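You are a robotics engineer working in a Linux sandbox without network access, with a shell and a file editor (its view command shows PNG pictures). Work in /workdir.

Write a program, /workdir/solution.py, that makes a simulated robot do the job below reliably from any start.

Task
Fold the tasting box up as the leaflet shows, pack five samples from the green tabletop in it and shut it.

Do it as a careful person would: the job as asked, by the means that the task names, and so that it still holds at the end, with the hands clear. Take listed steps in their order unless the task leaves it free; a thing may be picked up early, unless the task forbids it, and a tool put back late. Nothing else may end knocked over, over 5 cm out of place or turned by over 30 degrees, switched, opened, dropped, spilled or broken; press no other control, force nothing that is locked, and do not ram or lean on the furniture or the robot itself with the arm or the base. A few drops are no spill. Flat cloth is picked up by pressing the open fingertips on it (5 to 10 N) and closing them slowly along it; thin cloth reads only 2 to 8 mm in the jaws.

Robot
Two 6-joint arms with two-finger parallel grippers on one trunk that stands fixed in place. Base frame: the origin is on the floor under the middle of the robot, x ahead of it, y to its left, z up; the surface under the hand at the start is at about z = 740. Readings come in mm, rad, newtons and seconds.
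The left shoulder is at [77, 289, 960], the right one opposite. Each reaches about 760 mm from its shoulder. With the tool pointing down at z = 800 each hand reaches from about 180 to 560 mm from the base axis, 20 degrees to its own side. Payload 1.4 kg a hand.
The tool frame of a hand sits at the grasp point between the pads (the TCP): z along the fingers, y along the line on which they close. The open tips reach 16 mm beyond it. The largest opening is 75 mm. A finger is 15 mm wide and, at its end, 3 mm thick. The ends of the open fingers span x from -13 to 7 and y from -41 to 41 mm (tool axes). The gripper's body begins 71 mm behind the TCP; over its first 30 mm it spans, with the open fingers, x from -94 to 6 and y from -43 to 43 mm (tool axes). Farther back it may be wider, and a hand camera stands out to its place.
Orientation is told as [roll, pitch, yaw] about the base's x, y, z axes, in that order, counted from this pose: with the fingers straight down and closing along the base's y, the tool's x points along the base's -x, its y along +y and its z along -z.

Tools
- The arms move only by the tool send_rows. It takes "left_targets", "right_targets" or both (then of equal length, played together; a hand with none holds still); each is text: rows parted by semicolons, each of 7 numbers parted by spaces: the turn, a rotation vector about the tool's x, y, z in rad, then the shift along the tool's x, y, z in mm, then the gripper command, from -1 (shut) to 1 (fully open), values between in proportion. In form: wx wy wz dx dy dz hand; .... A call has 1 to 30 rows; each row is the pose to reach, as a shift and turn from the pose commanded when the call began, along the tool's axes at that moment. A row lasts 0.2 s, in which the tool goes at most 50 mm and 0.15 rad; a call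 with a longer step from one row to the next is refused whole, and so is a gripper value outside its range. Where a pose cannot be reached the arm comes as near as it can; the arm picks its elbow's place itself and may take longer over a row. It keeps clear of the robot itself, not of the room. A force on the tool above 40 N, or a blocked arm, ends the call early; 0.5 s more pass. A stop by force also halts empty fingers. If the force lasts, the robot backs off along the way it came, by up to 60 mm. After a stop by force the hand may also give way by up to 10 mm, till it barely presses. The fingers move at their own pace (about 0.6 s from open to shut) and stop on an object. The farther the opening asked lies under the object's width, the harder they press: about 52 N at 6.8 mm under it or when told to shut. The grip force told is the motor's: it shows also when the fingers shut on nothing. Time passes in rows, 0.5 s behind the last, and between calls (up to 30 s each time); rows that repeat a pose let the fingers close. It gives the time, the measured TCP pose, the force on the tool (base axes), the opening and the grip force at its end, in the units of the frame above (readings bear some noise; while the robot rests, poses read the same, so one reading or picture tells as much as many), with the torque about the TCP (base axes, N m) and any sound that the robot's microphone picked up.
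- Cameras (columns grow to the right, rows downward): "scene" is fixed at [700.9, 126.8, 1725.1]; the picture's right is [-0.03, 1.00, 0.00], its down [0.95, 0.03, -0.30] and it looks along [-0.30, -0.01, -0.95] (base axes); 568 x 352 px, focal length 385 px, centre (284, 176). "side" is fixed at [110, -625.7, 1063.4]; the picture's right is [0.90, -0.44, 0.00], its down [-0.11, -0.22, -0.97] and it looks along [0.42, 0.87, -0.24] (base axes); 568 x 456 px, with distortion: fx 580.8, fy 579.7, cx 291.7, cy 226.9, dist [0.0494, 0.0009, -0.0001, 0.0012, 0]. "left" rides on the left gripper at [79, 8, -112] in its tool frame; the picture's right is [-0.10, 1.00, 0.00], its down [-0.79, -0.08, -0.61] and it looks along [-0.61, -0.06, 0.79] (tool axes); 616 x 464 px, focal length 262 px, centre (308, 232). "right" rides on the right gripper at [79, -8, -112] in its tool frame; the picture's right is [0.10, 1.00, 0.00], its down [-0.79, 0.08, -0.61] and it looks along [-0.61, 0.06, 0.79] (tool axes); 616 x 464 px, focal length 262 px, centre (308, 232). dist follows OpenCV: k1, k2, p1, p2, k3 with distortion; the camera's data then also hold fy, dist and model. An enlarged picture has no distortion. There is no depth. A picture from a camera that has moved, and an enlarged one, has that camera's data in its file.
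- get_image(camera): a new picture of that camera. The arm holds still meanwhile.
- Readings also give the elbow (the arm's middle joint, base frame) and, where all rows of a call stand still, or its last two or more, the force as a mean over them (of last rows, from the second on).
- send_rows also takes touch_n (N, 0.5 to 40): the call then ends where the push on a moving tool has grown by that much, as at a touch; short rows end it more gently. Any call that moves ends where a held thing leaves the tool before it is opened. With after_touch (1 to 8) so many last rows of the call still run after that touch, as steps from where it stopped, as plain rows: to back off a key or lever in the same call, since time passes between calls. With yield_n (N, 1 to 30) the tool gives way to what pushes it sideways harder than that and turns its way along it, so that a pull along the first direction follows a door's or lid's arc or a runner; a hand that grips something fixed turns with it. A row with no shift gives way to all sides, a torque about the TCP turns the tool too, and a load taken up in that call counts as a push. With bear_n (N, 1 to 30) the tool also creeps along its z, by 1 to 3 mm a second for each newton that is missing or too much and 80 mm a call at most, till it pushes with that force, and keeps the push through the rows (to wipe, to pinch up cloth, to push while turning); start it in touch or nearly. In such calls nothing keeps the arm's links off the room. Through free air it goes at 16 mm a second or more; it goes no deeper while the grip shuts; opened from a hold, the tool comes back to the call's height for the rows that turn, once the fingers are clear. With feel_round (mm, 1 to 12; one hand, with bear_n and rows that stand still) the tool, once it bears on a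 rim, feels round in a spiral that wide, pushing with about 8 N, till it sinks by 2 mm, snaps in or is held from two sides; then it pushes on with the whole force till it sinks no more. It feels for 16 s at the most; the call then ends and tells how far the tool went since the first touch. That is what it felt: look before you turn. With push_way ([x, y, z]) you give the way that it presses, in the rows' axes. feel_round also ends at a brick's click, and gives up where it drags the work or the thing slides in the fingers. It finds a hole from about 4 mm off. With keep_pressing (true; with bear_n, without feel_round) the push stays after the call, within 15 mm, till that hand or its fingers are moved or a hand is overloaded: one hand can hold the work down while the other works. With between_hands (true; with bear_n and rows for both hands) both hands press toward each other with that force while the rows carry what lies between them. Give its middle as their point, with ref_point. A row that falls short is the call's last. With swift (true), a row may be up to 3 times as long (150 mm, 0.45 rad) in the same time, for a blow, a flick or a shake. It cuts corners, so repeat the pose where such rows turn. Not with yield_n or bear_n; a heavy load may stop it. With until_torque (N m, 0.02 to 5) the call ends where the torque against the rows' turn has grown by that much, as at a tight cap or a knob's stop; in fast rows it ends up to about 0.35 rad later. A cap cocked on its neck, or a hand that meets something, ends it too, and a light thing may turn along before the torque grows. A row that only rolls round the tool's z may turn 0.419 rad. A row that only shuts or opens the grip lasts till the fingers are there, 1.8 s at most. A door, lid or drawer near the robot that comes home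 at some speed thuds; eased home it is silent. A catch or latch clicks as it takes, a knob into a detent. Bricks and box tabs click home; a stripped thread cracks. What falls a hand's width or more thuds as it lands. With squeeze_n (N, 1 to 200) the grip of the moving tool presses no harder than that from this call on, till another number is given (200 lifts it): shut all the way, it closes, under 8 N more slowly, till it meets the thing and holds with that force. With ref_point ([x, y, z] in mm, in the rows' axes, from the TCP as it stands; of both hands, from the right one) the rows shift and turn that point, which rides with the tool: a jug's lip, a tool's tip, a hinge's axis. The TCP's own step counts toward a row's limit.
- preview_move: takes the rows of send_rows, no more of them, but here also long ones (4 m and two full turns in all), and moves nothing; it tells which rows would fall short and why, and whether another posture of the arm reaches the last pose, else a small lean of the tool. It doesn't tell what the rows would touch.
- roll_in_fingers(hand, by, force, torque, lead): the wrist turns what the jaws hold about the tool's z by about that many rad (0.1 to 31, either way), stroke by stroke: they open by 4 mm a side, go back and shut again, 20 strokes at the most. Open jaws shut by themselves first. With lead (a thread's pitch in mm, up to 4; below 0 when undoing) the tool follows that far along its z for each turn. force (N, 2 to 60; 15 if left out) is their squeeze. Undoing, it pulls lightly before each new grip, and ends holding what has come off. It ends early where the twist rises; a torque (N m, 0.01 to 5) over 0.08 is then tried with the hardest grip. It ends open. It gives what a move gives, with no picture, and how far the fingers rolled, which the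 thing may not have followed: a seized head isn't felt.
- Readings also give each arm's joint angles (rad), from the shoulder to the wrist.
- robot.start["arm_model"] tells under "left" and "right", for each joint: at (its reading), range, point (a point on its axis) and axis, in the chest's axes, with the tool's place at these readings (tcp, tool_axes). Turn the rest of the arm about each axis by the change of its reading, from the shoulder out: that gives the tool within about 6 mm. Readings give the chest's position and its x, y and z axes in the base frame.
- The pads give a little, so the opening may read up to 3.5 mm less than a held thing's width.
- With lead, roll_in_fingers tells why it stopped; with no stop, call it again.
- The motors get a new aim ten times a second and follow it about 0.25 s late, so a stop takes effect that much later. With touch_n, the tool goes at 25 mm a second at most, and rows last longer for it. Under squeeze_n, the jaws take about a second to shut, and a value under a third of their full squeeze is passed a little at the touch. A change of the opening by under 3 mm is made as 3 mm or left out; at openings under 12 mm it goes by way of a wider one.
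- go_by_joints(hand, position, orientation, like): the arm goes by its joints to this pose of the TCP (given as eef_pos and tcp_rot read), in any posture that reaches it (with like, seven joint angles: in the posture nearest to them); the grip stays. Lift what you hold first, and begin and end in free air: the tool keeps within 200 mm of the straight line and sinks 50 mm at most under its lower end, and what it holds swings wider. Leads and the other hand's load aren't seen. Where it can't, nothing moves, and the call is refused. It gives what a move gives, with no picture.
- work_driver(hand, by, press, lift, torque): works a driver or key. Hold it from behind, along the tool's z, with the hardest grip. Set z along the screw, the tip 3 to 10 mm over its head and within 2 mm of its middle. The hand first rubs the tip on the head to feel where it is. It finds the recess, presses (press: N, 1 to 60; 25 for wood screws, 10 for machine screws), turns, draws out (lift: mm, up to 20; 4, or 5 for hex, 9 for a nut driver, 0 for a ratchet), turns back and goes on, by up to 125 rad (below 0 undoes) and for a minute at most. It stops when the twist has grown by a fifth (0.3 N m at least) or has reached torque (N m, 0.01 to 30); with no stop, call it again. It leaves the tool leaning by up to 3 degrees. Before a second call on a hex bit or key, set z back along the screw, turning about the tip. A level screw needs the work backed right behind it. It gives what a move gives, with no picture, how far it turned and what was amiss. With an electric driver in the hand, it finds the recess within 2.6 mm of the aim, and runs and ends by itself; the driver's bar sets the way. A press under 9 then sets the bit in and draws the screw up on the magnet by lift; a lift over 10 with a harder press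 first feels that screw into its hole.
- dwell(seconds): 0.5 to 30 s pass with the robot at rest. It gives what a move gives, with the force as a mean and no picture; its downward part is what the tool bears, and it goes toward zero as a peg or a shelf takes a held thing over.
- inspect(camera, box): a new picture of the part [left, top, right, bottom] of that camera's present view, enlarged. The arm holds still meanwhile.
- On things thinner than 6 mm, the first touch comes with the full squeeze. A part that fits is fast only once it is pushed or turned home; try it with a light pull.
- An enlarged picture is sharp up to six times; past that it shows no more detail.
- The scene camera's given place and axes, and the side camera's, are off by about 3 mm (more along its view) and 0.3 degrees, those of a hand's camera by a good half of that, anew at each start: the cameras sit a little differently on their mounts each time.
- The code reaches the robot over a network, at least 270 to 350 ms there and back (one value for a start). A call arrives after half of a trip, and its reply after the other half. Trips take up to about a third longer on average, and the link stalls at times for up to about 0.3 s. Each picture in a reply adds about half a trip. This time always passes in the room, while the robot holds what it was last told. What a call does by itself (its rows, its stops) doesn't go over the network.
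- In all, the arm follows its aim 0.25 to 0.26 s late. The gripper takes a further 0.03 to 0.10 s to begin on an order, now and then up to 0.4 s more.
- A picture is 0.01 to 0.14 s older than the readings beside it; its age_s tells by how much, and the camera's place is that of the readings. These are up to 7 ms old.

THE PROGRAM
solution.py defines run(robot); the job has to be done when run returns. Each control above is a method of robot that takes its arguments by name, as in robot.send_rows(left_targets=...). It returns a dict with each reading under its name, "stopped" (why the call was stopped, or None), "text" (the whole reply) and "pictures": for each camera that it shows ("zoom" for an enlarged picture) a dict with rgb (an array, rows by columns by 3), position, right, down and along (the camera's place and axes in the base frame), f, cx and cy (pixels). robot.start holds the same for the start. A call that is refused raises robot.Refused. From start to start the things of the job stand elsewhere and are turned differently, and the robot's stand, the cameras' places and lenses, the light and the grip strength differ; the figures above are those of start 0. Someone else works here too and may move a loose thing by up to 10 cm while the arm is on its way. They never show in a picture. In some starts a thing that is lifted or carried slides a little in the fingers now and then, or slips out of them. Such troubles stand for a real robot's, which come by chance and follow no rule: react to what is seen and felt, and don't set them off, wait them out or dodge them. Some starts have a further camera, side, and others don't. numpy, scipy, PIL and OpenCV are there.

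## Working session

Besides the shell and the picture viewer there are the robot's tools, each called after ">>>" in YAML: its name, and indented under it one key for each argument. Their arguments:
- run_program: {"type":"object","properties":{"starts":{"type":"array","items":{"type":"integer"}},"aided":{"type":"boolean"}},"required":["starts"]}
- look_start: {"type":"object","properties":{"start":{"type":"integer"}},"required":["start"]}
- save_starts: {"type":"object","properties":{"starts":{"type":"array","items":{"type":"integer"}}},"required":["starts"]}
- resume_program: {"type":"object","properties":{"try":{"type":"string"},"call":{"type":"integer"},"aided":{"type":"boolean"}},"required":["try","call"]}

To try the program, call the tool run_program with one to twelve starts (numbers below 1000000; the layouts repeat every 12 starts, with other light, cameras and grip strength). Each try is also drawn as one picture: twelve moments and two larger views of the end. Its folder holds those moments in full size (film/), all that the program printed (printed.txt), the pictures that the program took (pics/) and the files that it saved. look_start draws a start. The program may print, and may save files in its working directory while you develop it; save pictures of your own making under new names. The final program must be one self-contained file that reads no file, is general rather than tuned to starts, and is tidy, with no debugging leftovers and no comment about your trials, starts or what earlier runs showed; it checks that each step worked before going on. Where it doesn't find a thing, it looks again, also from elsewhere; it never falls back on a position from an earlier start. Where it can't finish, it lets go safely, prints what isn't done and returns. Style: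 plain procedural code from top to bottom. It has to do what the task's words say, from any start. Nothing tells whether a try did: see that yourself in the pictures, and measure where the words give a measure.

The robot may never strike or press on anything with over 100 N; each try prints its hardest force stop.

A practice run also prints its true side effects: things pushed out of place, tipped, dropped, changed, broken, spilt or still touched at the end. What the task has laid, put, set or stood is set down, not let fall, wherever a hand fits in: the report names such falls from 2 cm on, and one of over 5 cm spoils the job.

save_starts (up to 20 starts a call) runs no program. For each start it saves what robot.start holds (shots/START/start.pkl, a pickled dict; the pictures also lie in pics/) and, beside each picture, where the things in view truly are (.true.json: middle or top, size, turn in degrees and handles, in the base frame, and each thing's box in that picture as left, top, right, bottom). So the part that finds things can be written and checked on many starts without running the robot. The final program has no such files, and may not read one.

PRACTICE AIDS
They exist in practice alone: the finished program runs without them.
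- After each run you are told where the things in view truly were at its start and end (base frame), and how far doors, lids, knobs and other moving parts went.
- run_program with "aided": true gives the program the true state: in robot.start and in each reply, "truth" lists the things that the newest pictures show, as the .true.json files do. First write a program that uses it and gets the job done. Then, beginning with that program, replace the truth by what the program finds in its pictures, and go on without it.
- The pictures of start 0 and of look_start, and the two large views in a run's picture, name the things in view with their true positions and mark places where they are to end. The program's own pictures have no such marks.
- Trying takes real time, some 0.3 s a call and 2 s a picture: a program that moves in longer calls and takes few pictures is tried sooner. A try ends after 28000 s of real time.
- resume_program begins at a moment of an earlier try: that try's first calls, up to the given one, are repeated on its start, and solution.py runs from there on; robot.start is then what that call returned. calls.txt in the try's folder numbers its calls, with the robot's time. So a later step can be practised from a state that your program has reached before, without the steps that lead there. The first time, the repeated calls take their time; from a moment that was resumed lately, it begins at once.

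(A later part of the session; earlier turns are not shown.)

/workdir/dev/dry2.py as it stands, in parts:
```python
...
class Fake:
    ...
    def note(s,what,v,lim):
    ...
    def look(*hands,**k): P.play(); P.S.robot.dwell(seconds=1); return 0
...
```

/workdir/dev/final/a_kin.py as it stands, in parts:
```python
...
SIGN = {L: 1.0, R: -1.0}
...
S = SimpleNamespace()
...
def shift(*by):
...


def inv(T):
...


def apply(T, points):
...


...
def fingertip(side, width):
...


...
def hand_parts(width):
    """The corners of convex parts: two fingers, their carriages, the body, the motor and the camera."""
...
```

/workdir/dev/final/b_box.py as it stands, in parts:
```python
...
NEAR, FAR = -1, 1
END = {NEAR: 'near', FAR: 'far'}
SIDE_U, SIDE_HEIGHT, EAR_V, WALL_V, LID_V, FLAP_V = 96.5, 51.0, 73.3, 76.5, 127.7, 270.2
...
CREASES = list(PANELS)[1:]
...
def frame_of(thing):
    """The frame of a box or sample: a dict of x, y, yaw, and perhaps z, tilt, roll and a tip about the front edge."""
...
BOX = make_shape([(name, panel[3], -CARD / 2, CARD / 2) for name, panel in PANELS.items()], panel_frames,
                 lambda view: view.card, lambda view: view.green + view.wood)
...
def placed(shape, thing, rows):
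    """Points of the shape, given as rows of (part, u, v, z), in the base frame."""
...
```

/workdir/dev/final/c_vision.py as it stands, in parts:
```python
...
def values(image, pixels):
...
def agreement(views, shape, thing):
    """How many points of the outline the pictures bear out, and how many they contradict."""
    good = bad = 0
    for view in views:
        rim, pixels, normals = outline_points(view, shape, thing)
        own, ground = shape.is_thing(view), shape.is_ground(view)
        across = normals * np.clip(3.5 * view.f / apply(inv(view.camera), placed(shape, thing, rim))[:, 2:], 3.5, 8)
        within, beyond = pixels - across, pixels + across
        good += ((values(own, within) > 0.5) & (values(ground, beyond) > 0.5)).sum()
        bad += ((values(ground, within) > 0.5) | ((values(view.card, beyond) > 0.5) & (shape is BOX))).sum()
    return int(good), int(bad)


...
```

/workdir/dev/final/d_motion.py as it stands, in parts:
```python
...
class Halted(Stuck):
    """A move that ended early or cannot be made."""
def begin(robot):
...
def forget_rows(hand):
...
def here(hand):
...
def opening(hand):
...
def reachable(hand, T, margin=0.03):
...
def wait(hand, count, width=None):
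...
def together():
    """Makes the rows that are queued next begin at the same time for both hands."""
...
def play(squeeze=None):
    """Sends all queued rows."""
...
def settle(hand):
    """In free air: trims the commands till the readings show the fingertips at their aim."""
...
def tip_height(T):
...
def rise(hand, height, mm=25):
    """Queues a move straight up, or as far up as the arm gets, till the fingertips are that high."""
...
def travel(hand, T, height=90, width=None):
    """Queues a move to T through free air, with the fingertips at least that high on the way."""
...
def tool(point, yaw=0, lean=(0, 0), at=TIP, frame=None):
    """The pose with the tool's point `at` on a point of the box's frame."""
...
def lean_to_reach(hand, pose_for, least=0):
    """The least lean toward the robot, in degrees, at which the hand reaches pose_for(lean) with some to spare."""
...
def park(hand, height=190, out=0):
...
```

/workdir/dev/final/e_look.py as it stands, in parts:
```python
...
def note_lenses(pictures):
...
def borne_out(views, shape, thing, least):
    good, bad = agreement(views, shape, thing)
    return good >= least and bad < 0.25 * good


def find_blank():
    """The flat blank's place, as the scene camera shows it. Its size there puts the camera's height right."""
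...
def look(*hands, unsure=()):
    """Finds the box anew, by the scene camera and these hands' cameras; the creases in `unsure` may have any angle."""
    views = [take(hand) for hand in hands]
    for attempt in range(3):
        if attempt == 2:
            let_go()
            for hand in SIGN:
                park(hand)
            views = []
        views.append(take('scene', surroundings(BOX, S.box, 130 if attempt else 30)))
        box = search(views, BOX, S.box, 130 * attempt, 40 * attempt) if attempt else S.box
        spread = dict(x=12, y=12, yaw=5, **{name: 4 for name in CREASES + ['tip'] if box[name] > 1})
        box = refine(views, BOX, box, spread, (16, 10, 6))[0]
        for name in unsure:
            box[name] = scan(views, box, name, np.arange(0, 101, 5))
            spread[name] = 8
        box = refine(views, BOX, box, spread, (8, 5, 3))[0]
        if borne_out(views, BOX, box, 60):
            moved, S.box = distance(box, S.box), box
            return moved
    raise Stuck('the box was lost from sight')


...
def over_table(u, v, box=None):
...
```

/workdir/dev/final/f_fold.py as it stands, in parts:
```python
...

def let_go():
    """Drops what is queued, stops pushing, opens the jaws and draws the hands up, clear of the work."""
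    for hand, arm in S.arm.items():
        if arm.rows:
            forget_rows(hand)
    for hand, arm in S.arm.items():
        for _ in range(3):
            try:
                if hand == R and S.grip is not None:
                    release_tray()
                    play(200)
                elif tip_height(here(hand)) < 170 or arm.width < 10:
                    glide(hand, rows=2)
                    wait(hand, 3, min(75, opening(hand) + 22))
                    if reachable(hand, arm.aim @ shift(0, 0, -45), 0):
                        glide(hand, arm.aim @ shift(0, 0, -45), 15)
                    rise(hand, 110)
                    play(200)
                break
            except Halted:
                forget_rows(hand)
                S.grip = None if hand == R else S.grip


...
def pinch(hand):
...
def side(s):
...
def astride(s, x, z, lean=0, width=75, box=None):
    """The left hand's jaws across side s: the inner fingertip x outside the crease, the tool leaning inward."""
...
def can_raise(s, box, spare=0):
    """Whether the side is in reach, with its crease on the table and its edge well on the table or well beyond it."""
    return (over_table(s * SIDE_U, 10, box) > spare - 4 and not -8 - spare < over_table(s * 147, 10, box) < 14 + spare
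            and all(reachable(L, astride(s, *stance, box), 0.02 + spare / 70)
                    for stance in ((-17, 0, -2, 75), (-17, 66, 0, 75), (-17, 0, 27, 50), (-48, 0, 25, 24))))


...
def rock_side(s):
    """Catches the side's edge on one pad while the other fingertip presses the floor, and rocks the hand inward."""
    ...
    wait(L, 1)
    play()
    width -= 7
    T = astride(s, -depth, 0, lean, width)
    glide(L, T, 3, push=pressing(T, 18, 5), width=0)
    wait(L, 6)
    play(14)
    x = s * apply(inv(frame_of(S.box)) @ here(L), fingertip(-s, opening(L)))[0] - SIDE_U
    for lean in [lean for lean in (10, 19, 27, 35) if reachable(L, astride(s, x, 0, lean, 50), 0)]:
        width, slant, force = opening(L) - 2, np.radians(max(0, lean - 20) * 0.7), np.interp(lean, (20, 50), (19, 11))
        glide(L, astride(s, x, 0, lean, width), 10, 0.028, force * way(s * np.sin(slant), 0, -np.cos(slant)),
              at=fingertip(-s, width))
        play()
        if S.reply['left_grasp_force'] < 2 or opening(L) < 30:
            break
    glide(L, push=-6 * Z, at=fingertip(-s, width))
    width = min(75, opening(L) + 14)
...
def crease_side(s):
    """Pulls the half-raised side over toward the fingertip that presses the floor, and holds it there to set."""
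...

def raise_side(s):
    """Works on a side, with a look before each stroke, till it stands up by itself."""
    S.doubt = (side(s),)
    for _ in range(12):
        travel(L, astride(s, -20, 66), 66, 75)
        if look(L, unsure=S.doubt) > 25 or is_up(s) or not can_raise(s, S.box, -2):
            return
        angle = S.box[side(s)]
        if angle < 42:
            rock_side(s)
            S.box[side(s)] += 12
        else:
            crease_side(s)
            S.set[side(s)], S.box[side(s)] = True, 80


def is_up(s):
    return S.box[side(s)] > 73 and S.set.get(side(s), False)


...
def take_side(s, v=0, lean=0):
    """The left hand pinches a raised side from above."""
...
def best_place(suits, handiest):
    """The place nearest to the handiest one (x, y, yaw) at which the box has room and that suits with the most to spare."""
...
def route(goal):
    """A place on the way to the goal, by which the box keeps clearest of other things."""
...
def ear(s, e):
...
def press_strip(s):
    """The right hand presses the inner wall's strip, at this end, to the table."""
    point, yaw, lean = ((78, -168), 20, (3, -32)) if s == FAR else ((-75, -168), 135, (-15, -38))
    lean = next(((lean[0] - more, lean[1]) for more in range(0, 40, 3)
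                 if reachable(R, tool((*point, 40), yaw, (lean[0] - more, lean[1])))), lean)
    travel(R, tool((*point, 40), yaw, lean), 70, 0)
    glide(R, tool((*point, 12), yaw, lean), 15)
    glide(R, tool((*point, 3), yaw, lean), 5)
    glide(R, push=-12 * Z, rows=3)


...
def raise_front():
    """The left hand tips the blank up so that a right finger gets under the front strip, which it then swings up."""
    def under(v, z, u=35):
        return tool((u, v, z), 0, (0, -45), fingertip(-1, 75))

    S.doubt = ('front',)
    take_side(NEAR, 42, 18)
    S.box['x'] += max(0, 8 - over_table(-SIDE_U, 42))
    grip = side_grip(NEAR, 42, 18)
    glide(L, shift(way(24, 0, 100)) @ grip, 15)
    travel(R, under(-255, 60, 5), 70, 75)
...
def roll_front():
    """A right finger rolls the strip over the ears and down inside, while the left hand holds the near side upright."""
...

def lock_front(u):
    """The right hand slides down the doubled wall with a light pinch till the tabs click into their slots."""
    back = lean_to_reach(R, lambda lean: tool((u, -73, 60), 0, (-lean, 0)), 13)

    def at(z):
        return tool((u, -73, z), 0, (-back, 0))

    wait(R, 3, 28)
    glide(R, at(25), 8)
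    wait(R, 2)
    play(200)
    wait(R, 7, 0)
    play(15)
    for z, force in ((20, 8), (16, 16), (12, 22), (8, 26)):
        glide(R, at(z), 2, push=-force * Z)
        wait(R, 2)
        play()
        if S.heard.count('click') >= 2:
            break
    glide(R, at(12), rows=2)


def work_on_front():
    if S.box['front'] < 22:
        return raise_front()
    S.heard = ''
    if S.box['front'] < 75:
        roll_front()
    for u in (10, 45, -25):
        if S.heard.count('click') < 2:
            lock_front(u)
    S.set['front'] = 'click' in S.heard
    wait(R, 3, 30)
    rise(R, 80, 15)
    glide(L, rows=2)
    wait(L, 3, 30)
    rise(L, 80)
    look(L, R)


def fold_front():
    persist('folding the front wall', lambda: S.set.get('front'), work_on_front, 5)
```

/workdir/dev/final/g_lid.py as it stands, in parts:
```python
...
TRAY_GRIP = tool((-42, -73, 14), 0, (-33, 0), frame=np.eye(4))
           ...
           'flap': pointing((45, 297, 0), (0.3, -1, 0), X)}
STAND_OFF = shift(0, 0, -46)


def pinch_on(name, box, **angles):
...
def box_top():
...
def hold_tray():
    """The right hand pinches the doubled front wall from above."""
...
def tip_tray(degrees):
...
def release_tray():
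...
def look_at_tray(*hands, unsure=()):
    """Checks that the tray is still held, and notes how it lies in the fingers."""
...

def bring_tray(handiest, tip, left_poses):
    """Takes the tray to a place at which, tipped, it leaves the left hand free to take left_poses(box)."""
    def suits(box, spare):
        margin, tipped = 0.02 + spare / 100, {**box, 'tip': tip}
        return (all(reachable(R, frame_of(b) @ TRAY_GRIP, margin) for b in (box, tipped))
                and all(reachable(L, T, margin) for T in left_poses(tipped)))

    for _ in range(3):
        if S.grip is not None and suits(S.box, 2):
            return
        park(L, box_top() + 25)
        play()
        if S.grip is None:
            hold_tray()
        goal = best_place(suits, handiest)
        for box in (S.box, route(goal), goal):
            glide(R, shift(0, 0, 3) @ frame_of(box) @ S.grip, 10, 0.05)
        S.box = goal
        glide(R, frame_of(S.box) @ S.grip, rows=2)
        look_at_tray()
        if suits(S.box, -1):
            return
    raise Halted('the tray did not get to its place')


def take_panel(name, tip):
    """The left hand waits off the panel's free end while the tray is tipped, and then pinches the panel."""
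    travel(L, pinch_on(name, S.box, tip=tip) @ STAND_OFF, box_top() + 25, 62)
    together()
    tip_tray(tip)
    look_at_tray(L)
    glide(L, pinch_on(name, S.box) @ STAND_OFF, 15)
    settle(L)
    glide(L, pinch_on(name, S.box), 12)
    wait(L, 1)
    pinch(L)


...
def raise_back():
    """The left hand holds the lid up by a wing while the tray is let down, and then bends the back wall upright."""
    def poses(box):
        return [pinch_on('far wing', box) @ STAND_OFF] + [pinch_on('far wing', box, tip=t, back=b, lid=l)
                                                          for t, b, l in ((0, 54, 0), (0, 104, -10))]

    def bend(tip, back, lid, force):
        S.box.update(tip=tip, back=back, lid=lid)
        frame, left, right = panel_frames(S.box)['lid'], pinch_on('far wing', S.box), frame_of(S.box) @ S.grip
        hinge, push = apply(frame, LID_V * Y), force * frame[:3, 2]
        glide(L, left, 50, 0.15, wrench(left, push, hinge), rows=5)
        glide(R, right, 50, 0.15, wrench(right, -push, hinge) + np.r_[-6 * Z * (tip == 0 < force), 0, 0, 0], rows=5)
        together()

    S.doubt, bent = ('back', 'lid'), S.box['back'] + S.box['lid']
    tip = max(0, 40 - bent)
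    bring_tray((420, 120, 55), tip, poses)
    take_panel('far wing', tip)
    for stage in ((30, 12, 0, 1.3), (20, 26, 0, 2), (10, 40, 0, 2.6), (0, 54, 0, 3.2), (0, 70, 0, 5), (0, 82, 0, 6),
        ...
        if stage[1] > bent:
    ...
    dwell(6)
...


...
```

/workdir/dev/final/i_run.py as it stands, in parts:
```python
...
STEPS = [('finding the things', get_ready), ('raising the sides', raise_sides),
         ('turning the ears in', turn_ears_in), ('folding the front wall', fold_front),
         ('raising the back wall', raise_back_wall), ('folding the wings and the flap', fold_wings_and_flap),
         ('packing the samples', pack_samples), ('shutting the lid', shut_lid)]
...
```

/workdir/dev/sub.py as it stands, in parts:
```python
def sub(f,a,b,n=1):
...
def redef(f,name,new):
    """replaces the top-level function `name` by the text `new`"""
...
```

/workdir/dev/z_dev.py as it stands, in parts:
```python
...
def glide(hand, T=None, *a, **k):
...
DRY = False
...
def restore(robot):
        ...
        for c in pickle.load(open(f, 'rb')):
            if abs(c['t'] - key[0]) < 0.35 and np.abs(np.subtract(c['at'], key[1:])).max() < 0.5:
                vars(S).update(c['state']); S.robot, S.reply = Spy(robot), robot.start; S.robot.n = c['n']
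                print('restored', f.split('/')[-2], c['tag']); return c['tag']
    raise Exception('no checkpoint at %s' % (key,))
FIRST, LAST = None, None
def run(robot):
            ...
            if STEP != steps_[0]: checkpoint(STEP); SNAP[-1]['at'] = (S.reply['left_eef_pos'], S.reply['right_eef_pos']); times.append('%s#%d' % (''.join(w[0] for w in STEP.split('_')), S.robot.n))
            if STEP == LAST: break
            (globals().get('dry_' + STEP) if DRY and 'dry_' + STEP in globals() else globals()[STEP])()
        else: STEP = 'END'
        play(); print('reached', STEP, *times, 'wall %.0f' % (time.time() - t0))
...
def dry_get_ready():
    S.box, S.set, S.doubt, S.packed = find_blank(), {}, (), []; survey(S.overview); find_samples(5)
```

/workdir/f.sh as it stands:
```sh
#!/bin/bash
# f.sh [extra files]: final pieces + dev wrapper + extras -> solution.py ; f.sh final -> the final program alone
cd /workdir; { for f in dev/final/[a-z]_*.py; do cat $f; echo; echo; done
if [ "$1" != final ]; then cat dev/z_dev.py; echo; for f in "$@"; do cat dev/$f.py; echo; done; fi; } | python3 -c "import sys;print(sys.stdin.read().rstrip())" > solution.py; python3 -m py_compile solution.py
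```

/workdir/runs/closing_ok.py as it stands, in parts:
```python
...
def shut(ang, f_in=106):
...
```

```bash
cd /workdir; cat dev/sub.py
cat > /tmp/e1.py <<'E'
exec(open('/workdir/dev/sub.py').read())
sub('c',"""        bad += ((values(ground, within) > 0.5) | ((values(view.card, beyond) > 0.5) & (shape is BOX))).sum()
""","""        bad += np.maximum(values(ground, within) > 0.5, 0.4 * (values(view.card, beyond) > 0.5) * (shape is BOX)).sum()
""")
sub('e',"bad < 0.25 * good","bad < 0.22 * good")
sub('e',"""        spread = dict(x=12, y=12, yaw=5, **{name: 4 for name in CREASES + ['tip'] if box[name] > 1})
""","""        free = [name for name in CREASES + ['tip'] if (box[name] > 1 or name in S.doubt) and name not in S.locked]
        spread = dict(dict.fromkeys(free, 4), x=12, y=12, yaw=5)
""")
sub('i',"S.box, S.set, S.doubt, S.packed = find_blank(), {}, (), []","S.box, S.set, S.doubt, S.locked, S.packed = find_blank(), {}, (), {}, []")
sub('/workdir/dev/z_dev.py',"S.box, S.set, S.doubt, S.packed = find_blank(), {}, (), []","S.box, S.set, S.doubt, S.locked, S.packed = find_blank(), {}, (), {}, []")
redef('f','let_go','''def let_go():
    """Drops what is queued, stops pushing, opens the jaws and draws the hands up, clear of the work and each other."""
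    for hand, arm in S.arm.items():
        if arm.rows:
            forget_rows(hand)
    for hand in (R, L):
        for aside in (0, 0, 25, 40):
            arm = S.arm[hand]
            try:
                if hand == R and S.grip is not None:
                    release_tray()
                elif tip_height(here(hand)) < 170 or arm.width < 10 or aside:
                    glide(hand, shift(0, aside * SIGN[hand], 0) @ arm.aim, rows=2)
                    wait(hand, 3, min(75, opening(hand) + 22))
                    if reachable(hand, arm.aim @ shift(0, 0, -45), 0):
                        glide(hand, arm.aim @ shift(0, 0, -45), 15)
                    rise(hand, 110)
                play(200)
                break
            except Halted:
                forget_rows(hand)
                S.grip = None if hand == R else S.grip
''')
sub('f',"""reachable(L, astride(s, *stance, box), 0.02 + spare / 70)""","""reachable(L, astride(s, *stance, box), 0.02 + spare / 70 + 0.13 * (stance[2] > 0))""")
sub('f',"if reachable(L, astride(s, x, 0, lean, 50), 0)]:","if lean < 20 or reachable(L, astride(s, x, 0, lean, 50), 0.14)]:")
redef('f','raise_side','''def raise_side(s):
    """Works on a side, with a look before each stroke, till it stands up by itself."""
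    name, creased = side(s), False
    S.doubt = (name,)
    for _ in range(12):
        travel(L, astride(s, -20, 66), 66, 75)
        moved = look(L, unsure=S.doubt)
        S.set[name] = creased and S.box[name] > 73
        if moved > 25 or S.set[name] or not can_raise(s, S.box, -2):
            return
        if S.box[name] < 42:
            rock_side(s)
            S.box[name] += 12
        else:
            crease_side(s)
            creased, S.box[name] = True, 80
''')
redef('f','is_up','''def is_up(s):
    return S.set.get(side(s), False) and S.box[side(s)] > 60
''')
sub('f',"""    glide(R, tool((*point, 12), yaw, lean), 15)
""","""    glide(R, tool((*point, 14), yaw, lean), 15)
    settle(R)
""")
sub('f',"""    def under(v, z, u=35):
        return tool((u, v, z), 0, (0, -45), fingertip(-1, 75))

    S.doubt = ('front',)
    take_side(NEAR, 42, 18)
    S.box['x'] += max(0, 8 - over_table(-SIDE_U, 42))
""","""    def under(v, z, u=35):
        return tool((u, v, z), 0, (-back, -45), fingertip(-1, 75))

    S.doubt = ('front',)
    take_side(NEAR, 42, 18)
    S.box['x'] += max(0, 8 - over_table(-SIDE_U, 42))
    back = lean_to_reach(R, lambda lean: tool((35, -68, 74), 0, (-lean, -45), fingertip(-1, 75)))
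""")
redef('f','lock_front','''def lock_front():
    """The right hand slides down the doubled wall with a light pinch till the tabs click into their slots."""
    back = lean_to_reach(R, lambda lean: tool((35, -73, 60), 0, (-lean, 0)), 13)

    def at(z):
        return tool((35, -73, z), 0, (-back, 0))

    wait(R, 3, 22)
    glide(R, at(25), 8)
    wait(R, 2)
    play(200)
    wait(R, 7, 0)
    play(24)
    for z, force in ((21, 10), (17, 19), (13, 24), (9, 27), (6, 28)):
        glide(R, at(z), 2, push=-force * Z)
        wait(R, 2)
        play()
        if S.heard.count('click') >= 2:
            break
    glide(R, at(10), rows=2)
''')
redef('f','work_on_front','''def work_on_front():
    if S.box['front'] < 22:
        return raise_front()
    S.heard = ''
    if S.box['front'] < 75:
        roll_front()
    else:
        travel(R, tool((35, -73, 70), 0, (-20, 0)), 70, 36)
        look(R)
        glide(R, tool((35, -73, 25), 0, (-20, 0)), 10)
    for _ in range(5):
        if S.heard.count('click') < 2:
            lock_front()
    if 'click' in S.heard:
        S.locked = {'front': 90, 'top': 83, 'inner': 97, **{name: 90 for s in END for name in (side(s), ear(s, -1))}}
        S.box.update(S.locked)
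    wait(R, 3, 30)
    rise(R, 80, 15)
    travel(R, tool((30, -170, 110), 0, (-15, -25)), 80)
    together()
    glide(L, rows=2)
    wait(L, 3, 30)
    rise(L, 80)
    look(L, R)
''')
sub('f',"lambda: S.set.get('front'), work_on_front","lambda: S.locked, work_on_front")
redef('g','bring_tray','''def bring_tray(handiest, tip, left_poses):
    """Takes the tray to a place at which, tipped, it leaves the left hand free to take left_poses(box), and tips it."""
    def suits(box, spare):
        margin, tipped = 0.02 + spare / 100, {**box, 'tip': tip}
        return (all(reachable(R, frame_of(b) @ TRAY_GRIP, margin) for b in (box, tipped))
                and all(reachable(L, T, margin) for T in left_poses(tipped)))

    for _ in range(3):
        park(L, box_top() + 25)
        play()
        if S.grip is None:
            hold_tray()
        tip_tray(0)
        goal = S.box if suits(S.box, 2) else best_place(suits, handiest)
        level = next(box for box in ({**goal, 'yaw': goal['yaw'] - less} for less in range(0, 180, 5))
                     if placed(BOX, box, BOX.rim)[:, 0].min() > TRUNK_X)
        for box in (S.box, route(level), level, {**level, 'tip': tip}, {**goal, 'tip': tip}):
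            glide(R, shift(0, 0, 3) @ frame_of(box) @ S.grip, 10, 0.055)
        S.box = {**goal, 'tip': tip}
        glide(R, frame_of(S.box) @ S.grip, rows=2)
        look_at_tray()
        if suits({**S.box, 'tip': 0}, -1):
            return
    raise Halted('the tray did not get to its place')
''')
redef('g','take_panel','''def take_panel(name):
    """The left hand comes up to the panel from its free end and pinches it."""
    travel(L, pinch_on(name, S.box) @ STAND_OFF, box_top() + 20, 62)
    look_at_tray(L)
    glide(L, pinch_on(name, S.box) @ STAND_OFF, 15)
    settle(L)
    glide(L, pinch_on(name, S.box), 12)
    wait(L, 1)
    pinch(L)
''')
sub('g',"take_panel('far wing', tip)","take_panel('far wing')")
sub('g',"take_panel(name, tip)","take_panel(name)")
sub('g',"STAND_OFF = shift(0, 0, -46)","STAND_OFF = shift(0, 0, -46)\nTRUNK_X = 165")
redef('i','run','''def do(step):
    """Each step begins from whatever state it finds, so one that was halted is simply taken up again."""
    for _ in range(2):
        try:
            return step()
        except Halted as why:
            print(f'{why}; taking the step up again')
            let_go()
    step()


def run(robot):
    begin(robot)
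    note_lenses(robot.start['pictures'])
    for done, (_, step) in enumerate(STEPS):
        try:
            do(step)
        except (Stuck, robot.Refused) as why:
            let_go()
            print(f'Stopped ({why}). Not done: ' + ', '.join(name for name, _ in STEPS[done:]))
            return
    print('The box is folded, packed and shut.')
''')
sub('/workdir/dev/z_dev.py',"(globals().get('dry_' + STEP) if DRY and 'dry_' + STEP in globals() else globals()[STEP])()","do(globals().get('dry_' + STEP) if DRY and 'dry_' + STEP in globals() else globals()[STEP])")
sub('/workdir/dev/z_dev.py',"vars(S).update(c['state']);","vars(S).update({'locked': {}, **c['state']});")
E
python3 /tmp/e1.py; cat d12.sh; cat dev/dry2.py
```

```text
def sub(f,a,b,n=1):
    f=f if '/' in f else [x for x in __import__('glob').glob('/workdir/dev/final/'+f+'_*.py')][0]
    s=open(f).read(); assert s.count(a)>=1,(f,a); open(f,'w').write(s.replace(a,b) if n==0 else s.replace(a,b,n))
def redef(f,name,new):
    """replaces the top-level function `name` by the text `new`"""
    import re
    f=f if '/' in f else [x for x in __import__('glob').glob('/workdir/dev/final/'+f+'_*.py')][0]
    s=open(f).read(); i=s.index('def %s('%name) if s.startswith('def %s('%name) else s.index('\ndef %s('%name)+1
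    m=re.search(r'\n\n\n\S',s[i:]); j=i+m.start()+3 if m else len(s)
    open(f,'w').write((s[:i]+(new.strip('\n')+'\n\n\n' if new else '')+s[j:]).rstrip('\n')+'\n')
#!/bin/bash
# dry run on several starts (default all 12), two at a time
cd /workdir; a=(${@:-0 1 2 3 4 5 6 7 8 9 10 11}); h=$(( (${#a[@]}+1)/2 )); : > /tmp/d2
V=1 python3 dev/dry2.py ${a[@]:0:$h} > /tmp/d1 2>&1 &
[ ${#a[@]} -gt 1 ] && V=1 python3 dev/dry2.py ${a[@]:$h} > /tmp/d2 2>&1; wait
cat /tmp/d1 /tmp/d2 | grep -v "^ *[0-9]* *#\|====\|blank x\|samples \[\|table edge\|place.*fs=" | grep -v "~~~\|^$\|^  File\|^    " | cut -c1-300 | awk '!s[$0]++' | head -36
# dry run: perfect arms, pictures drawn from what the program expects. usage: dry2.py START [START..]
import sys,os,pickle,json,glob,importlib,numpy as np,cv2,time
sys.path.insert(0,'/workdir');sys.path.insert(0,'/workdir/dev');os.makedirs('/tmp/dry',exist_ok=True);os.chdir('/tmp/dry')
import solution as P, shape
from scipy.spatial.transform import Rotation as Rot
EDGE=[290,240,190,340,190,340,290,190,240,290,340,190];FOOT=[660,630,575,745,570,735,655,565,612,650,710,590]
P.DRY=True; P.USUAL_ERRORS[:]=0; P.FRICTION[:]=0; P.STIFFNESS[:]*=float(os.environ.get('K',1000))
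class Fake:
    class Refused(Exception): pass
    def __init__(s,n):
        s.start=pickle.load(open(f'/workdir/shots/{n}/start.pkl','rb'));s.T={h:P.read_pose(s.start,h) for h in P.SIGN};s.t=0;s.n=0;s.np=0;s.w={h:75 for h in P.SIGN};s.k=n%12
        tr=[x for f in glob.glob(f'/workdir/shots/{n}/pics/*.true.json') for x in (lambda j:j if isinstance(j,list) else j.get('things',j))(json.load(open(f)))]
        b=[x for x in tr if x['name']=='tasting box'][0]; s.box=dict(x=b['centre'][0],y=b['centre'][1],yaw=b['yaw'])
        s.samples=[dict(x=x,y=y,yaw=w+90) for x,y,w in sorted({(*x['centre'][:2],x['yaw']) for x in tr if x['name']=='sample'})]
        s.mount={h:P.inv(s.T[h])@P.camera_pose(s.start['pictures'][h]) for h in P.SIGN}; s.held=None; s.worst={}; s.sq=200
    def reply(s,**k):
        r=dict(s.start,pictures={});r['t']=s.t;s.n+=1
        for h in P.SIGN:
            r[h+'_gripper_width']=s.w[h] if s.w[h]>1 else 24.0 if h=='right' and s.held else 60.0 if h=='left' and s.sq==14 else getattr(P,'W0',2.6); r[h+'_grasp_force']=20
            r[h+'_eef_pos']=s.T[h][:3,3].tolist();r[h+'_tcp_rot']=Rot.from_matrix(s.T[h][:3,:3]@P.DOWN).as_euler('xyz').tolist()
        return {**r,**k}
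    def note(s,what,v,lim):
        if v<lim:
            key=(getattr(P,'STEP','?'),what); s.worst[key]=min(s.worst.get(key,(999,0)),(round(v),s.n))
    def send_rows(s,**k):
        R={h:[np.array(x.split(),float) for x in k[h+'_targets'].split(';')] for h in P.SIGN if h+'_targets' in k}
        prev=dict(s.T); s.sq=k.get('squeeze_n',s.sq)
        for i in range(len(list(R.values())[0])):
            T={h:s.T[h]@P.from_vector(R[h][i]) if h in R else s.T[h] for h in P.SIGN}
            for h in R:
                s.w[h]=(R[h][i][6]+1)*37.5; D=P.inv(prev[h])@T[h]
                assert np.linalg.norm(D[:3,3])<=50 and np.linalg.norm(P.turn_vector(D))<=.15,'step'
                pts=P.apply(T[h],np.vstack(P.hand_parts(s.w[h])))
                s.note(h+' trunk',P.room_behind(T[h]),1); s.note(h+' joints',100*P.solve_joints(h,T[h])[1],0)
                s.note(h+' leaflet',(FOOT[s.k]+0.3*(pts[:,2]-740)-pts[:,0])[pts[:,1]>-60].min(initial=99),10)
                if h=='right':
                    tip=P.apply(T[h],P.TIP)
                    if 'pack' in P.STEP and s.w[h]<1 and s.sq==200 and not s.held:
                        for x in s.samples:
                            if tip[2]<768 and np.hypot(x['x']-tip[0],x['y']-tip[1])<15: x.update(x=tip[0],y=tip[1])
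                    elif s.held and s.w[h]>26: s.held.update(x=tip[0],y=tip[1]); s.held=None
                    elif s.held: s.held.update(x=tip[0],y=tip[1])
                    elif s.w[h]<1 and tip[2]<760 and 'pack' in P.STEP: s.held=next((x for x in s.samples if np.hypot(x['x']-tip[0],x['y']-tip[1])<25),None)
            prev=T
            if i%2==0 or i==len(R[h])-1:
                d,zb,zf=shape.clearance(T,s.w); s.note('hands',d,22); s.note('body height',min(zb.values()),12)
        s.T=T; s.t+=.2*len(R[h])+.85
        return s.reply(**({'heard':'click, click'} if k.get('squeeze_n')==15 else {}))
    def go_by_joints(s,hand,position,orientation,**k):
        s.T[hand]=P.pose(Rot.from_euler('xyz',orientation).as_matrix()@P.DOWN,position);return s.reply()
    def dwell(s,seconds): s.t+=seconds; return s.reply()
    def get_image(s,camera,box=None):
        p=dict(s.start['pictures'][camera]); H,W=p['rgb'].shape[:2]; s.np+=1; s.t+=.5
        if camera in P.SIGN:
            C=s.T[camera]@s.mount[camera]; p.update(position=C[:3,3],right=C[:3,0],down=C[:3,1],along=C[:3,2])
        if box:
            z=W/(box[2]-box[0]); p.update(f=p['f']*z,cx=(p['cx']-box[0])*z,cy=(p['cy']-box[1])*z)
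        v=P.SimpleNamespace(camera=P.camera_pose(p),f=p['f'],centre=np.array([p['cx'],p['cy']])-.5,card=np.zeros((H,W)))
        px=np.stack(np.meshgrid(np.arange(W),np.arange(H)),-1).reshape(-1,2); g=P.on_plane(v,px,0).reshape(H,W,3)
        I=np.zeros((H,W,3))+(150,105,85); I[(g[...,0]>EDGE[s.k])&(g[...,0]<900)&(g[...,1]<400)&(g[...,1]>-600)]=(130,165,130)
        I[(g[...,0]>FOOT[s.k])&(g[...,0]<900)&(g[...,1]<350)&(g[...,1]>-60)]=(220,220,220)
        def paint(sh,th,c):
            m=cv2.resize(P.silhouette(v,sh,th).astype(np.float32),(W,H),interpolation=cv2.INTER_AREA)[...,None]; I[:]=I*(1-m)+m*c
        for x in s.samples: paint(P.SAMPLE,x,(110,30,30))
        paint(P.BOX,getattr(P.S,'box',s.box),(195,165,120))
        p['rgb']=(I*np.exp([P.S.lens[camera].cast[0],0,-P.S.lens[camera].cast[1]])).clip(0,255).astype(np.uint8)
        return s.reply(pictures={'zoom' if box else camera:p})
    def inspect(s,camera,box): return s.get_image(camera,box)
    def __getattr__(s,n): return lambda **k:s.reply()
if not os.environ.get('LOOK'):
    def look(*hands,**k): P.play(); P.S.robot.dwell(seconds=1); return 0
    P.look=look; P.look_at_sample=lambda s:None
for n in sys.argv[1:]:
    vars(P.S).clear(); P.LOG.clear(); P.VERB.clear(); P.SNAP.clear()
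    f=Fake(int(n)); P.FAKE=f; t=time.time(); P.run(f); print('== start',n,'time %.0f calls %d pics %d cpu %.0f'%(f.t,f.n,f.np,time.time()-t),f.worst)
    if os.environ.get('V'): print('\n'.join(P.VERB))
```

```bash
cd /workdir; cat dev/shape.py | head -30; python3 - <<'E'
exec(open('/workdir/dev/sub.py').read())
f='/workdir/dev/dry2.py'
sub(f,"k.get('squeeze_n')==15","k.get('squeeze_n')==24")
sub(f,"if not os.environ.get('LOOK'):","""from scipy.spatial import ConvexHull
def hand_gap(T,w,pts):
    p=P.apply(P.inv(T),pts); best=999
    for part in P.hand_parts(w):
        e=ConvexHull(part).equations; best=min(best,(p@e[:,:3].T+e[:,3]).max(1).min())
    return best
_travel=P.travel
def travel(hand,T,*a,**k):
    n=len(P.S.arm[hand].rows); z0=P.tip_height(P.S.arm[hand].aim); _travel(hand,T,*a,**k)
    if not hasattr(P.S,'set'): return
    pts=np.vstack([P.placed(P.BOX,P.S.box,P.BOX.rim),P.placed(P.BOX,P.S.box,P.BOX.inside)])
    rows=P.S.arm[hand].rows[n:]
    if rows:
        g=[hand_gap(*r,pts) for r in rows]; P.FAKE.note(hand+' box from '+sys._getframe(1).f_code.co_name,min(g),min(10,g[0]-2))
P.travel=travel
if not os.environ.get('LOOK'):""")
E
./f.sh; ./d12.sh
```

```text
# point clouds of the hand and arm for offline clearance checks
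import numpy as np
from scipy.spatial import cKDTree
from kin import *
def hexa(c8, n=5):
    g=np.linspace(0,1,n); P=[]
    for a in g:
        for b in g:
            for c in g:
                if min(a,b,c)==0 or max(a,b,c)==1:
                    w=np.array([(a if i&4 else 1-a)*(b if i&2 else 1-b)*(c if i&1 else 1-c) for i in range(8)]); P.append(w@c8)
    return np.array(P)
def boxpts(lo,hi,n=5): return hexa(np.array([[(hi if i&4 else lo)[0],(hi if i&2 else lo)[1],(hi if i&1 else lo)[2]] for i in range(8)],float),n)
def tube(a,b,r,n=6):
    a,b=np.array(a,float),np.array(b,float);d=(b-a)/np.linalg.norm(b-a);e=np.cross(d,[.3,.5,.8]);e/=np.linalg.norm(e);f=np.cross(d,e)
    return np.array([a+(b-a)*s+r*(np.cos(t)*e+np.sin(t)*f) for s in np.linspace(0,1,n) for t in np.arange(10)*np.pi/5]+[a,b])
FING=hexa(np.array([[x,y,z] for (xs,ys,z) in (((-13,7),(0,3),16),((-94,6),(0,23),-49)) for x in xs for y in ys],float),7)
CARR=boxpts((-94,0,-65),(6,25,-49),5)
BODY=np.vstack([boxpts((-94,-43,-78),(6,43,-62),7),boxpts((-94,-20,-101),(-70,20,-78),3),tube((-44,0,-78),(-44,0,-175),30),tube((-14,0,-112),(70,0,-112),7,4),boxpts((64,-22,-128),(94,22,-96),3)])
def hand_pts(w):
    f=np.vstack([FING,CARR])+[0,w/2,0]
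    return np.vstack([f,f*[1,-1,1]]),BODY
def arm_pts(h,T,w):
    q,m=ik(h,T);_,P,A,L=fk(h,q,True);f,b=hand_pts(w);y=300*SIGN[h];z=960+324
    rest=[apply(T,b),apply(L[3],tube((399,y,z+35),(399,y,z+97),33,3)),apply(L[3],tube((325,y,z+10),(399,y,z+45),25,3)),apply(L[3],tube((325,y-35,z),(325,y+35,z),35,3)),apply(L[2],tube((120,y,z),(300,y,z),32,8)),tube(P[1],P[2],40,8)]
    return apply(T,f),np.vstack(rest)
def clearance(T,w):
    A={h:arm_pts(h,T[h],w[h]) for h in SIGN}
    d=cKDTree(np.vstack(A['left'])).query(np.vstack(A['right']))[0].min()
    return d,{h:A[h][1][:,2].min()-740 for h in SIGN},{h:A[h][0][:,2].min()-740 for h in SIGN}
reached END rs#4 tei#82 ff#118 rbw#133 fwaf#153 ps#187 sl#228 wall 22
== start 0 time 704 calls 241 pics 6 cpu 22 {('fold_front', 'right box from roll_front'): (7, 124), ('fold_front', 'hands'): (19, 127), ('fold_wings_and_flap', 'left box from take_panel'): (8, 167), ('shut_lid', 'right box from press_seam'): (9, 235)}
reached END rs#4 tei#86 ff#117 rbw#132 fwaf#152 ps#186 sl#223 wall 20
== start 1 time 687 calls 236 pics 5 cpu 20 {('fold_front', 'hands'): (19, 126), ('fold_wings_and_flap', 'left box from take_panel'): (8, 166), ('shut_lid', 'right box from press_seam'): (9, 230)}
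 105 place ns=80 x=395 y=170 yaw=0 room 27
reached END rs#4 tei#87 ff#118 rbw#133 fwaf#153 ps#188 sl#225 wall 21
== start 2 time 690 calls 238 pics 5 cpu 21 {('fold_front', 'right box from roll_front'): (7, 124), ('fold_front', 'hands'): (19, 127), ('fold_wings_and_flap', 'left box from take_panel'): (9, 167), ('shut_lid', 'right box from press_seam'): (9, 232)}
reached END rs#4 tei#92 ff#128 rbw#144 fwaf#164 ps#199 sl#240 wall 22
== start 3 time 733 calls 253 pics 6 cpu 22 {('fold_front', 'right box from roll_front'): (6, 135), ('fold_front', 'hands'): (19, 138), ('fold_wings_and_flap', 'left box from take_panel'): (8, 178), ('shut_lid', 'right box from press_seam'): (9, 247)}
   5 place x=390 y=200 yaw=16 room 26
reached END rs#4 tei#87 ff#118 rbw#133 fwaf#153 ps#188 sl#225 wall 20
== start 4 time 697 calls 238 pics 5 cpu 20 {('fold_front', 'right box from roll_front'): (7, 124), ('fold_front', 'hands'): (19, 127), ('fold_wings_and_flap', 'left box from take_panel'): (9, 167), ('shut_lid', 'right box from press_seam'): (9, 232)}
reached END rs#4 tei#92 ff#128 rbw#144 fwaf#164 ps#198 sl#239 wall 21
== start 5 time 735 calls 252 pics 6 cpu 21 {('fold_front', 'right box from roll_front'): (7, 135), ('fold_front', 'hands'): (19, 138), ('fold_wings_and_flap', 'left box from take_panel'): (8, 178), ('shut_lid', 'right box from press_seam'): (9, 246)}
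   5 place x=395 y=160 yaw=20 room 135
reached END rs#4 tei#86 ff#117 rbw#132 fwaf#152 ps#187 sl#228 wall 22
== start 6 time 712 calls 241 pics 6 cpu 22 {('fold_front', 'right box from roll_front'): (4, 123), ('fold_front', 'hands'): (19, 126), ('fold_wings_and_flap', 'left box from take_panel'): (8, 166), ('shut_lid', 'right box from press_seam'): (8, 235)}
   5 place x=395 y=210 yaw=-1 room 32
== start 7 time 695 calls 238 pics 5 cpu 20 {('turn_ears_in', 'right leaflet'): (6, 89), ('fold_front', 'right box from roll_front'): (7, 124), ('fold_front', 'hands'): (19, 127), ('fold_wings_and_flap', 'left box from take_panel'): (9, 167), ('shut_lid', 'right box from press_seam'): (9, 232)}
reached END rs#4 tei#92 ff#128 rbw#143 fwaf#163 ps#197 sl#234 wall 21
== start 8 time 714 calls 247 pics 5 cpu 21 {('fold_front', 'right box from roll_front'): (7, 134), ('fold_front', 'hands'): (19, 137), ('fold_wings_and_flap', 'left box from take_panel'): (8, 177), ('shut_lid', 'right box from press_seam'): (9, 241)}
   5 place x=395 y=160 yaw=-5 room 70
reached END rs#4 tei#84 ff#115 rbw#130 fwaf#150 ps#184 sl#221 wall 20
== start 9 time 683 calls 234 pics 5 cpu 20 {('fold_front', 'right box from roll_front'): (7, 121), ('fold_front', 'hands'): (19, 124), ('fold_wings_and_flap', 'left box from take_panel'): (8, 164), ('shut_lid', 'right box from press_seam'): (9, 228)}
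 100 place ns=80 x=395 y=160 yaw=0 room 81
reached END rs#4 tei#92 ff#128 rbw#144 fwaf#164 ps#198 sl#239 wall 22
== start 10 time 729 calls 252 pics 6 cpu 22 {('fold_front', 'right box from roll_front'): (5, 135), ('fold_front', 'hands'): (19, 138), ('fold_wings_and_flap', 'left box from take_panel'): (8, 178), ('shut_lid', 'right box from press_seam'): (9, 246)}
   5 place x=395 y=160 yaw=6 room 33
reached END rs#4 tei#82 ff#118 rbw#133 fwaf#153 ps#187 sl#224 wall 18
== start 11 time 688 calls 237 pics 5 cpu 18 {('raise_sides', 'left leaflet'): (6, 6), ('fold_front', 'right box from roll_front'): (6, 124), ('fold_front', 'hands'): (19, 127), ('fold_wings_and_flap', 'left box from take_panel'): (8, 167), ('shut_lid', 'right box from press_seam'): (9, 231)}
```

```bash
cd /workdir; python3 - <<'E'
exec(open('/workdir/dev/sub.py').read())
sub('f',"42, 18)","42, 23)",0)
sub('/workdir/dev/z_dev.py',"            if STEP == LAST: break\n","            if STEP == LAST: break\n            if STEP == 'raise_back_wall' and not S.locked: S.locked = {'front': 90, 'top': 83, 'inner': 97, **{name: 90 for s in END for name in (side(s), ear(s, -1))}}; S.box.update(S.locked)\n")
E
./f.sh; ./d12.sh 0 3 | cut -c1-250
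```

```text
reached END rs#4 tei#82 ff#118 rbw#133 fwaf#153 ps#187 sl#228 wall 19
== start 0 time 704 calls 241 pics 6 cpu 19 {('fold_front', 'right box from roll_front'): (7, 124), ('fold_wings_and_flap', 'left box from take_panel'): (8, 167), ('shut_lid', 'right box from press_seam'): (9, 235)}
reached END rs#4 tei#92 ff#128 rbw#144 fwaf#164 ps#199 sl#240 wall 21
== start 3 time 733 calls 253 pics 6 cpu 21 {('fold_front', 'right box from roll_front'): (6, 135), ('fold_wings_and_flap', 'left box from take_panel'): (8, 178), ('shut_lid', 'right box from press_seam'): (9, 247)}
   5 place x=390 y=200 yaw=16 room 26
```

>>> resume_program:
  try: "050_start0"
  call: 266
  aided: true

```text
start 0: the program crashed; ended at 696 s after 0 calls; force stops 1, the hardest at 40 N; side effects: none; picture: runs/051_start0/film.png
truly, at the start (base frame, mm): tasting box middle [419.0, 137.0, 741.0], turned 5.0 degrees; sample middle [547.0, -97.0, 751.0], turned -93.0 degrees; tasting box inside top [418.0, 139.0, 743.0], turned 5.0 degrees; sample middle [363.0, -113.0, 751.0], turned -84.0 degrees; sample middle [502.0, -109.0, 751.0], turned -87.0 degrees; sample middle [447.0, -107.0, 751.0], turned -86.0 degrees; sample middle [621.0, -152.0, 751.0], turned -75.0 degrees; tasting box left side middle [297.0, 127.0, 741.0], turned to -0.0 degrees (shut 90.0, open 0.0); tasting box left front ear middle [306.0, 24.0, 741.0], turned to -0.0 degrees (shut 90.0, open 0.0); tasting box left back ear middle [288.0, 228.0, 741.0], turned to 0.0 degrees (shut 90.0, open 0.0); tasting box front wall middle [427.0, 35.0, 741.0], turned to -0.0 degrees (shut 90.0, open 0.0); tasting box wall top middle [430.0, 6.0, 741.0], turned to 0.0 degrees (shut 90.0, open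 0.0); tasting box back wall middle [410.0, 239.0, 741.0], turned to 0.0 degrees (shut 90.0, open 0.0); tasting box inner wall middle [432.0, -22.0, 741.0], turned to 0.0 degrees (shut 90.0, open 0.0); tasting box left lid wing middle [291.0, 329.0, 741.0], turned to 0.0 degrees (shut 90.0, open 0.0); tasting box right side middle [540.0, 147.0, 741.0], turned to -0.0 degrees (shut 90.0, open 0.0)
truly, at the end (base frame, mm): tasting box middle [406.0, 64.0, 741.0], turned 1.0 degrees; sample middle [547.0, -97.0, 751.0], turned -93.0 degrees; tasting box inside top [406.0, 66.0, 743.0], turned 1.0 degrees; sample middle [363.0, -113.0, 751.0], turned -84.0 degrees; sample middle [502.0, -109.0, 751.0], turned -87.0 degrees; sample middle [447.0, -107.0, 751.0], turned -86.0 degrees; sample middle [621.0, -152.0, 751.0], turned -75.0 degrees; tasting box wall top middle [407.0, -9.0, 793.0], turned to 79.8 degrees (shut 90.0, open 0.0); tasting box inner wall middle [407.0, -6.0, 769.0], turned to 99.2 degrees (shut 90.0, open 0.0); tasting box front wall middle [407.0, -13.0, 767.0], turned to 89.5 degrees (shut 90.0, open 0.0); tasting box right front ear middle [475.0, -8.0, 768.0], turned to 89.6 degrees (shut 90.0, open 0.0); tasting box left back ear middle [336.0, 138.0, 767.0], turned to 86.4 degrees (shut 90.0, open 0.0); tasting box left side middle [309.0, 62.0, 767.0], turned to 89.3 degrees (shut 90.0, open 0.0); tasting box left front ear middle [340.0, -11.0, 767.0], turned to 89.6 degrees (shut 90.0, open 0.0); tasting box right side middle [503.0, 66.0, 767.0], turned to 88.7 degrees (shut 90.0, open 0.0); tasting box back wall middle [404.0, 166.0, 742.0], turned to 0.2 degrees (shut 90.0, open 0.0)
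truly, parts that move: tasting box left side turns from 90 (shut) to 0 (open) degrees: -0 at the start, -0 to 123.8 on the way, 89.3 at the end; tasting box left front ear turns from 90 (shut) to 0 (open) degrees: -0 at the start, -0.8 to 147.1 on the way, 89.6 at the end; tasting box left back ear turns from 90 (shut) to 0 (open) degrees: 0 at the start, -0.4 to 148 on the way, 86.4 at the end; tasting box front wall turns from 90 (shut) to 0 (open) degrees: -0 at the start, -2.8 to 90 on the way, 89.5 at the end; tasting box wall top turns from 90 (shut) to 0 (open) degrees: 0 at the start, -0.2 to 96.5 on the way, 79.8 at the end; tasting box back wall turns from 90 (shut) to 0 (open) degrees: 0 at the start, -0.7 to 0.8 on the way, 0.2 at the end; tasting box inner wall turns from 90 (shut) to 0 (open) degrees: 0 at the start, -0.1 to 111.1 on the way, 99.2 at the end; tasting box left lid wing turns from 90 (shut) to 0 (open) degrees: 0 at the start, 0 to 0 on the way, 0 at the end
Traceback (most recent call last):
  File "solution.py", line 1986, in run
    if robot.start['t'] > 1: k = steps_.index(restore(robot))
                                              ~~~~~~~^^^^^^^
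  File "solution.py", line 1980, in restore
    raise Exception('no checkpoint at %s' % (key,))
Exception: no checkpoint at (695.8, [306.8, 110.1, 834.4], [438.4, -9.4, 833.4])

During handling of the above exception, another exception occurred:

Traceback (most recent call last):
  File "solution.py", line 1998, in run
    print('CRASH in', STEP, *times, traceback.format_exc()[-700:])
                      ^^^^
NameError: name 'STEP' is not defined. Did you mean: 'STEPS'?
```

```bash
cd /workdir; python3 - <<'E'
import pickle,types
for c in pickle.load(open('runs/050_start0/snaps.pkl','rb')): print(c['tag'],c['n'],c['t'],c['at'])
E
sed -n '262,268p' runs/050_start0/calls.txt | cut -c1-120
```

```text
raise_sides 68 165.1 ([271.3, 478.7, 954.5], [272.5, -486.6, 954.9])
turn_ears_in 204 508.3 ([285.4, 163.1, 822.6], [272.1, -484.2, 956.3])
fold_front 238 623.6 ([452.2, 79.9, 839.6], [391.2, -79.0, 864.6])
raise_back_wall 266 694.4 ([306.7, 110.1, 834.1], [438.6, -9.5, 833.2])
262 690.9 s send_rows
263 694.4 s send_rows
264 694.7 s get_image
265 695.2 s get_image
266 695.8 s inspect
267 702.0 s send_rows
268 702.4 s inspect
```

```bash
cd /workdir; python3 - <<'E'
exec(open('/workdir/dev/sub.py').read())
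f='/workdir/dev/z_dev.py'
sub(f,"< 0.35 and np.abs(np.subtract(c['at'], key[1:])).max() < 0.5","< 4 and np.abs(np.subtract(c['at'], key[1:])).max() < 1.5")
sub(f,"FIRST, LAST = None, None","FIRST, LAST, STEP = None, None, ''")
E
./f.sh
```

```text
(no output)
```

>>> resume_program:
  try: "050_start0"
  call: 266
  aided: true

```text
start 0: the program ran to its end; ended at 1296 s after 238 calls; force stops 0; side effects: none; picture: runs/052_start0/film.png
truly, at the start (base frame, mm): tasting box middle [419.0, 137.0, 741.0], turned 5.0 degrees; sample middle [547.0, -97.0, 751.0], turned -93.0 degrees; tasting box inside top [418.0, 139.0, 743.0], turned 5.0 degrees; sample middle [363.0, -113.0, 751.0], turned -84.0 degrees; sample middle [502.0, -109.0, 751.0], turned -87.0 degrees; sample middle [447.0, -107.0, 751.0], turned -86.0 degrees; sample middle [621.0, -152.0, 751.0], turned -75.0 degrees; tasting box left side middle [297.0, 127.0, 741.0], turned to -0.0 degrees (shut 90.0, open 0.0); tasting box left front ear middle [306.0, 24.0, 741.0], turned to -0.0 degrees (shut 90.0, open 0.0); tasting box left back ear middle [288.0, 228.0, 741.0], turned to 0.0 degrees (shut 90.0, open 0.0); tasting box front wall middle [427.0, 35.0, 741.0], turned to -0.0 degrees (shut 90.0, open 0.0); tasting box wall top middle [430.0, 6.0, 741.0], turned to 0.0 degrees (shut 90.0, open 0.0); tasting box back wall middle [410.0, 239.0, 741.0], turned to 0.0 degrees (shut 90.0, open 0.0); tasting box inner wall middle [432.0, -22.0, 741.0], turned to 0.0 degrees (shut 90.0, open 0.0); tasting box left lid wing middle [291.0, 329.0, 741.0], turned to 0.0 degrees (shut 90.0, open 0.0); tasting box right side middle [540.0, 147.0, 741.0], turned to -0.0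 degrees (shut 90.0, open 0.0)
truly, at the end (base frame, mm): tasting box middle [415.0, 137.0, 741.0], turned -4.0 degrees; sample middle [482.0, 130.0, 754.0], turned -88.0 degrees; tasting box inside top [415.0, 139.0, 743.0], turned -4.0 degrees; sample middle [453.0, 136.0, 754.0], turned -90.0 degrees; sample middle [425.0, 139.0, 754.0], turned -87.0 degrees; sample middle [394.0, 139.0, 754.0], turned -90.0 degrees; sample middle [360.0, 139.0, 755.0], turned -94.0 degrees; tasting box left lid wing middle [328.0, 217.0, 849.0], turned to 89.1 degrees (shut 90.0, open 0.0); tasting box lid middle [422.0, 230.0, 851.0], turned to 52.3 degrees (shut 90.0, open 0.0); tasting box lid flap middle [419.0, 195.0, 928.0], turned to 54.9 degrees (shut 90.0, open 0.0); tasting box left back ear middle [352.0, 216.0, 768.0], turned to 88.0 degrees (shut 90.0, open 0.0); salver middle [450.0, -298.0, 750.0], turned -90.0 degrees; tasting box back wall middle [422.0, 230.0, 761.0], turned to 50.5 degrees (shut 90.0, open 0.0); tasting box right lid wing middle [512.0, 204.0, 849.0], turned to 89.0 degrees (shut 90.0, open 0.0); tasting box left side middle [318.0, 144.0, 767.0], turned to 88.7 degrees (shut 90.0, open 0.0); tasting box right back ear middle [489.0, 207.0, 768.0], turned to 86.1 degrees (shut 90.0, open 0.0)
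truly, parts that move: tasting box left side turns from 90 (shut) to 0 (open) degrees: -0 at the start, -0 to 89.3 on the way, 88.7 at the end; tasting box left front ear turns from 90 (shut) to 0 (open) degrees: -0 at the start, -0 to 89.9 on the way, 89.6 at the end; tasting box left back ear turns from 90 (shut) to 0 (open) degrees: 0 at the start, 0 to 90.2 on the way, 88 at the end; tasting box front wall turns from 90 (shut) to 0 (open) degrees: -0 at the start, -0 to 90.4 on the way, 89.5 at the end; tasting box wall top turns from 90 (shut) to 0 (open) degrees: 0 at the start, 0 to 81.2 on the way, 80.2 at the end; tasting box back wall turns from 90 (shut) to 0 (open) degrees: 0 at the start, -1.3 to 90.5 on the way, 50.5 at the end; tasting box inner wall turns from 90 (shut) to 0 (open) degrees: 0 at the start, 0 to 100 on the way, 98.8 at the end; tasting box left lid wing turns from 90 (shut) to 0 (open) degrees: 0 at the start, -2.4 to 153.3 on the way, 89.1 at the end
restored 050_start0 raise_back_wall
STUCK in shut_lid shutting the lid rbw#266 fwaf#291 ps#335 sl#416
```

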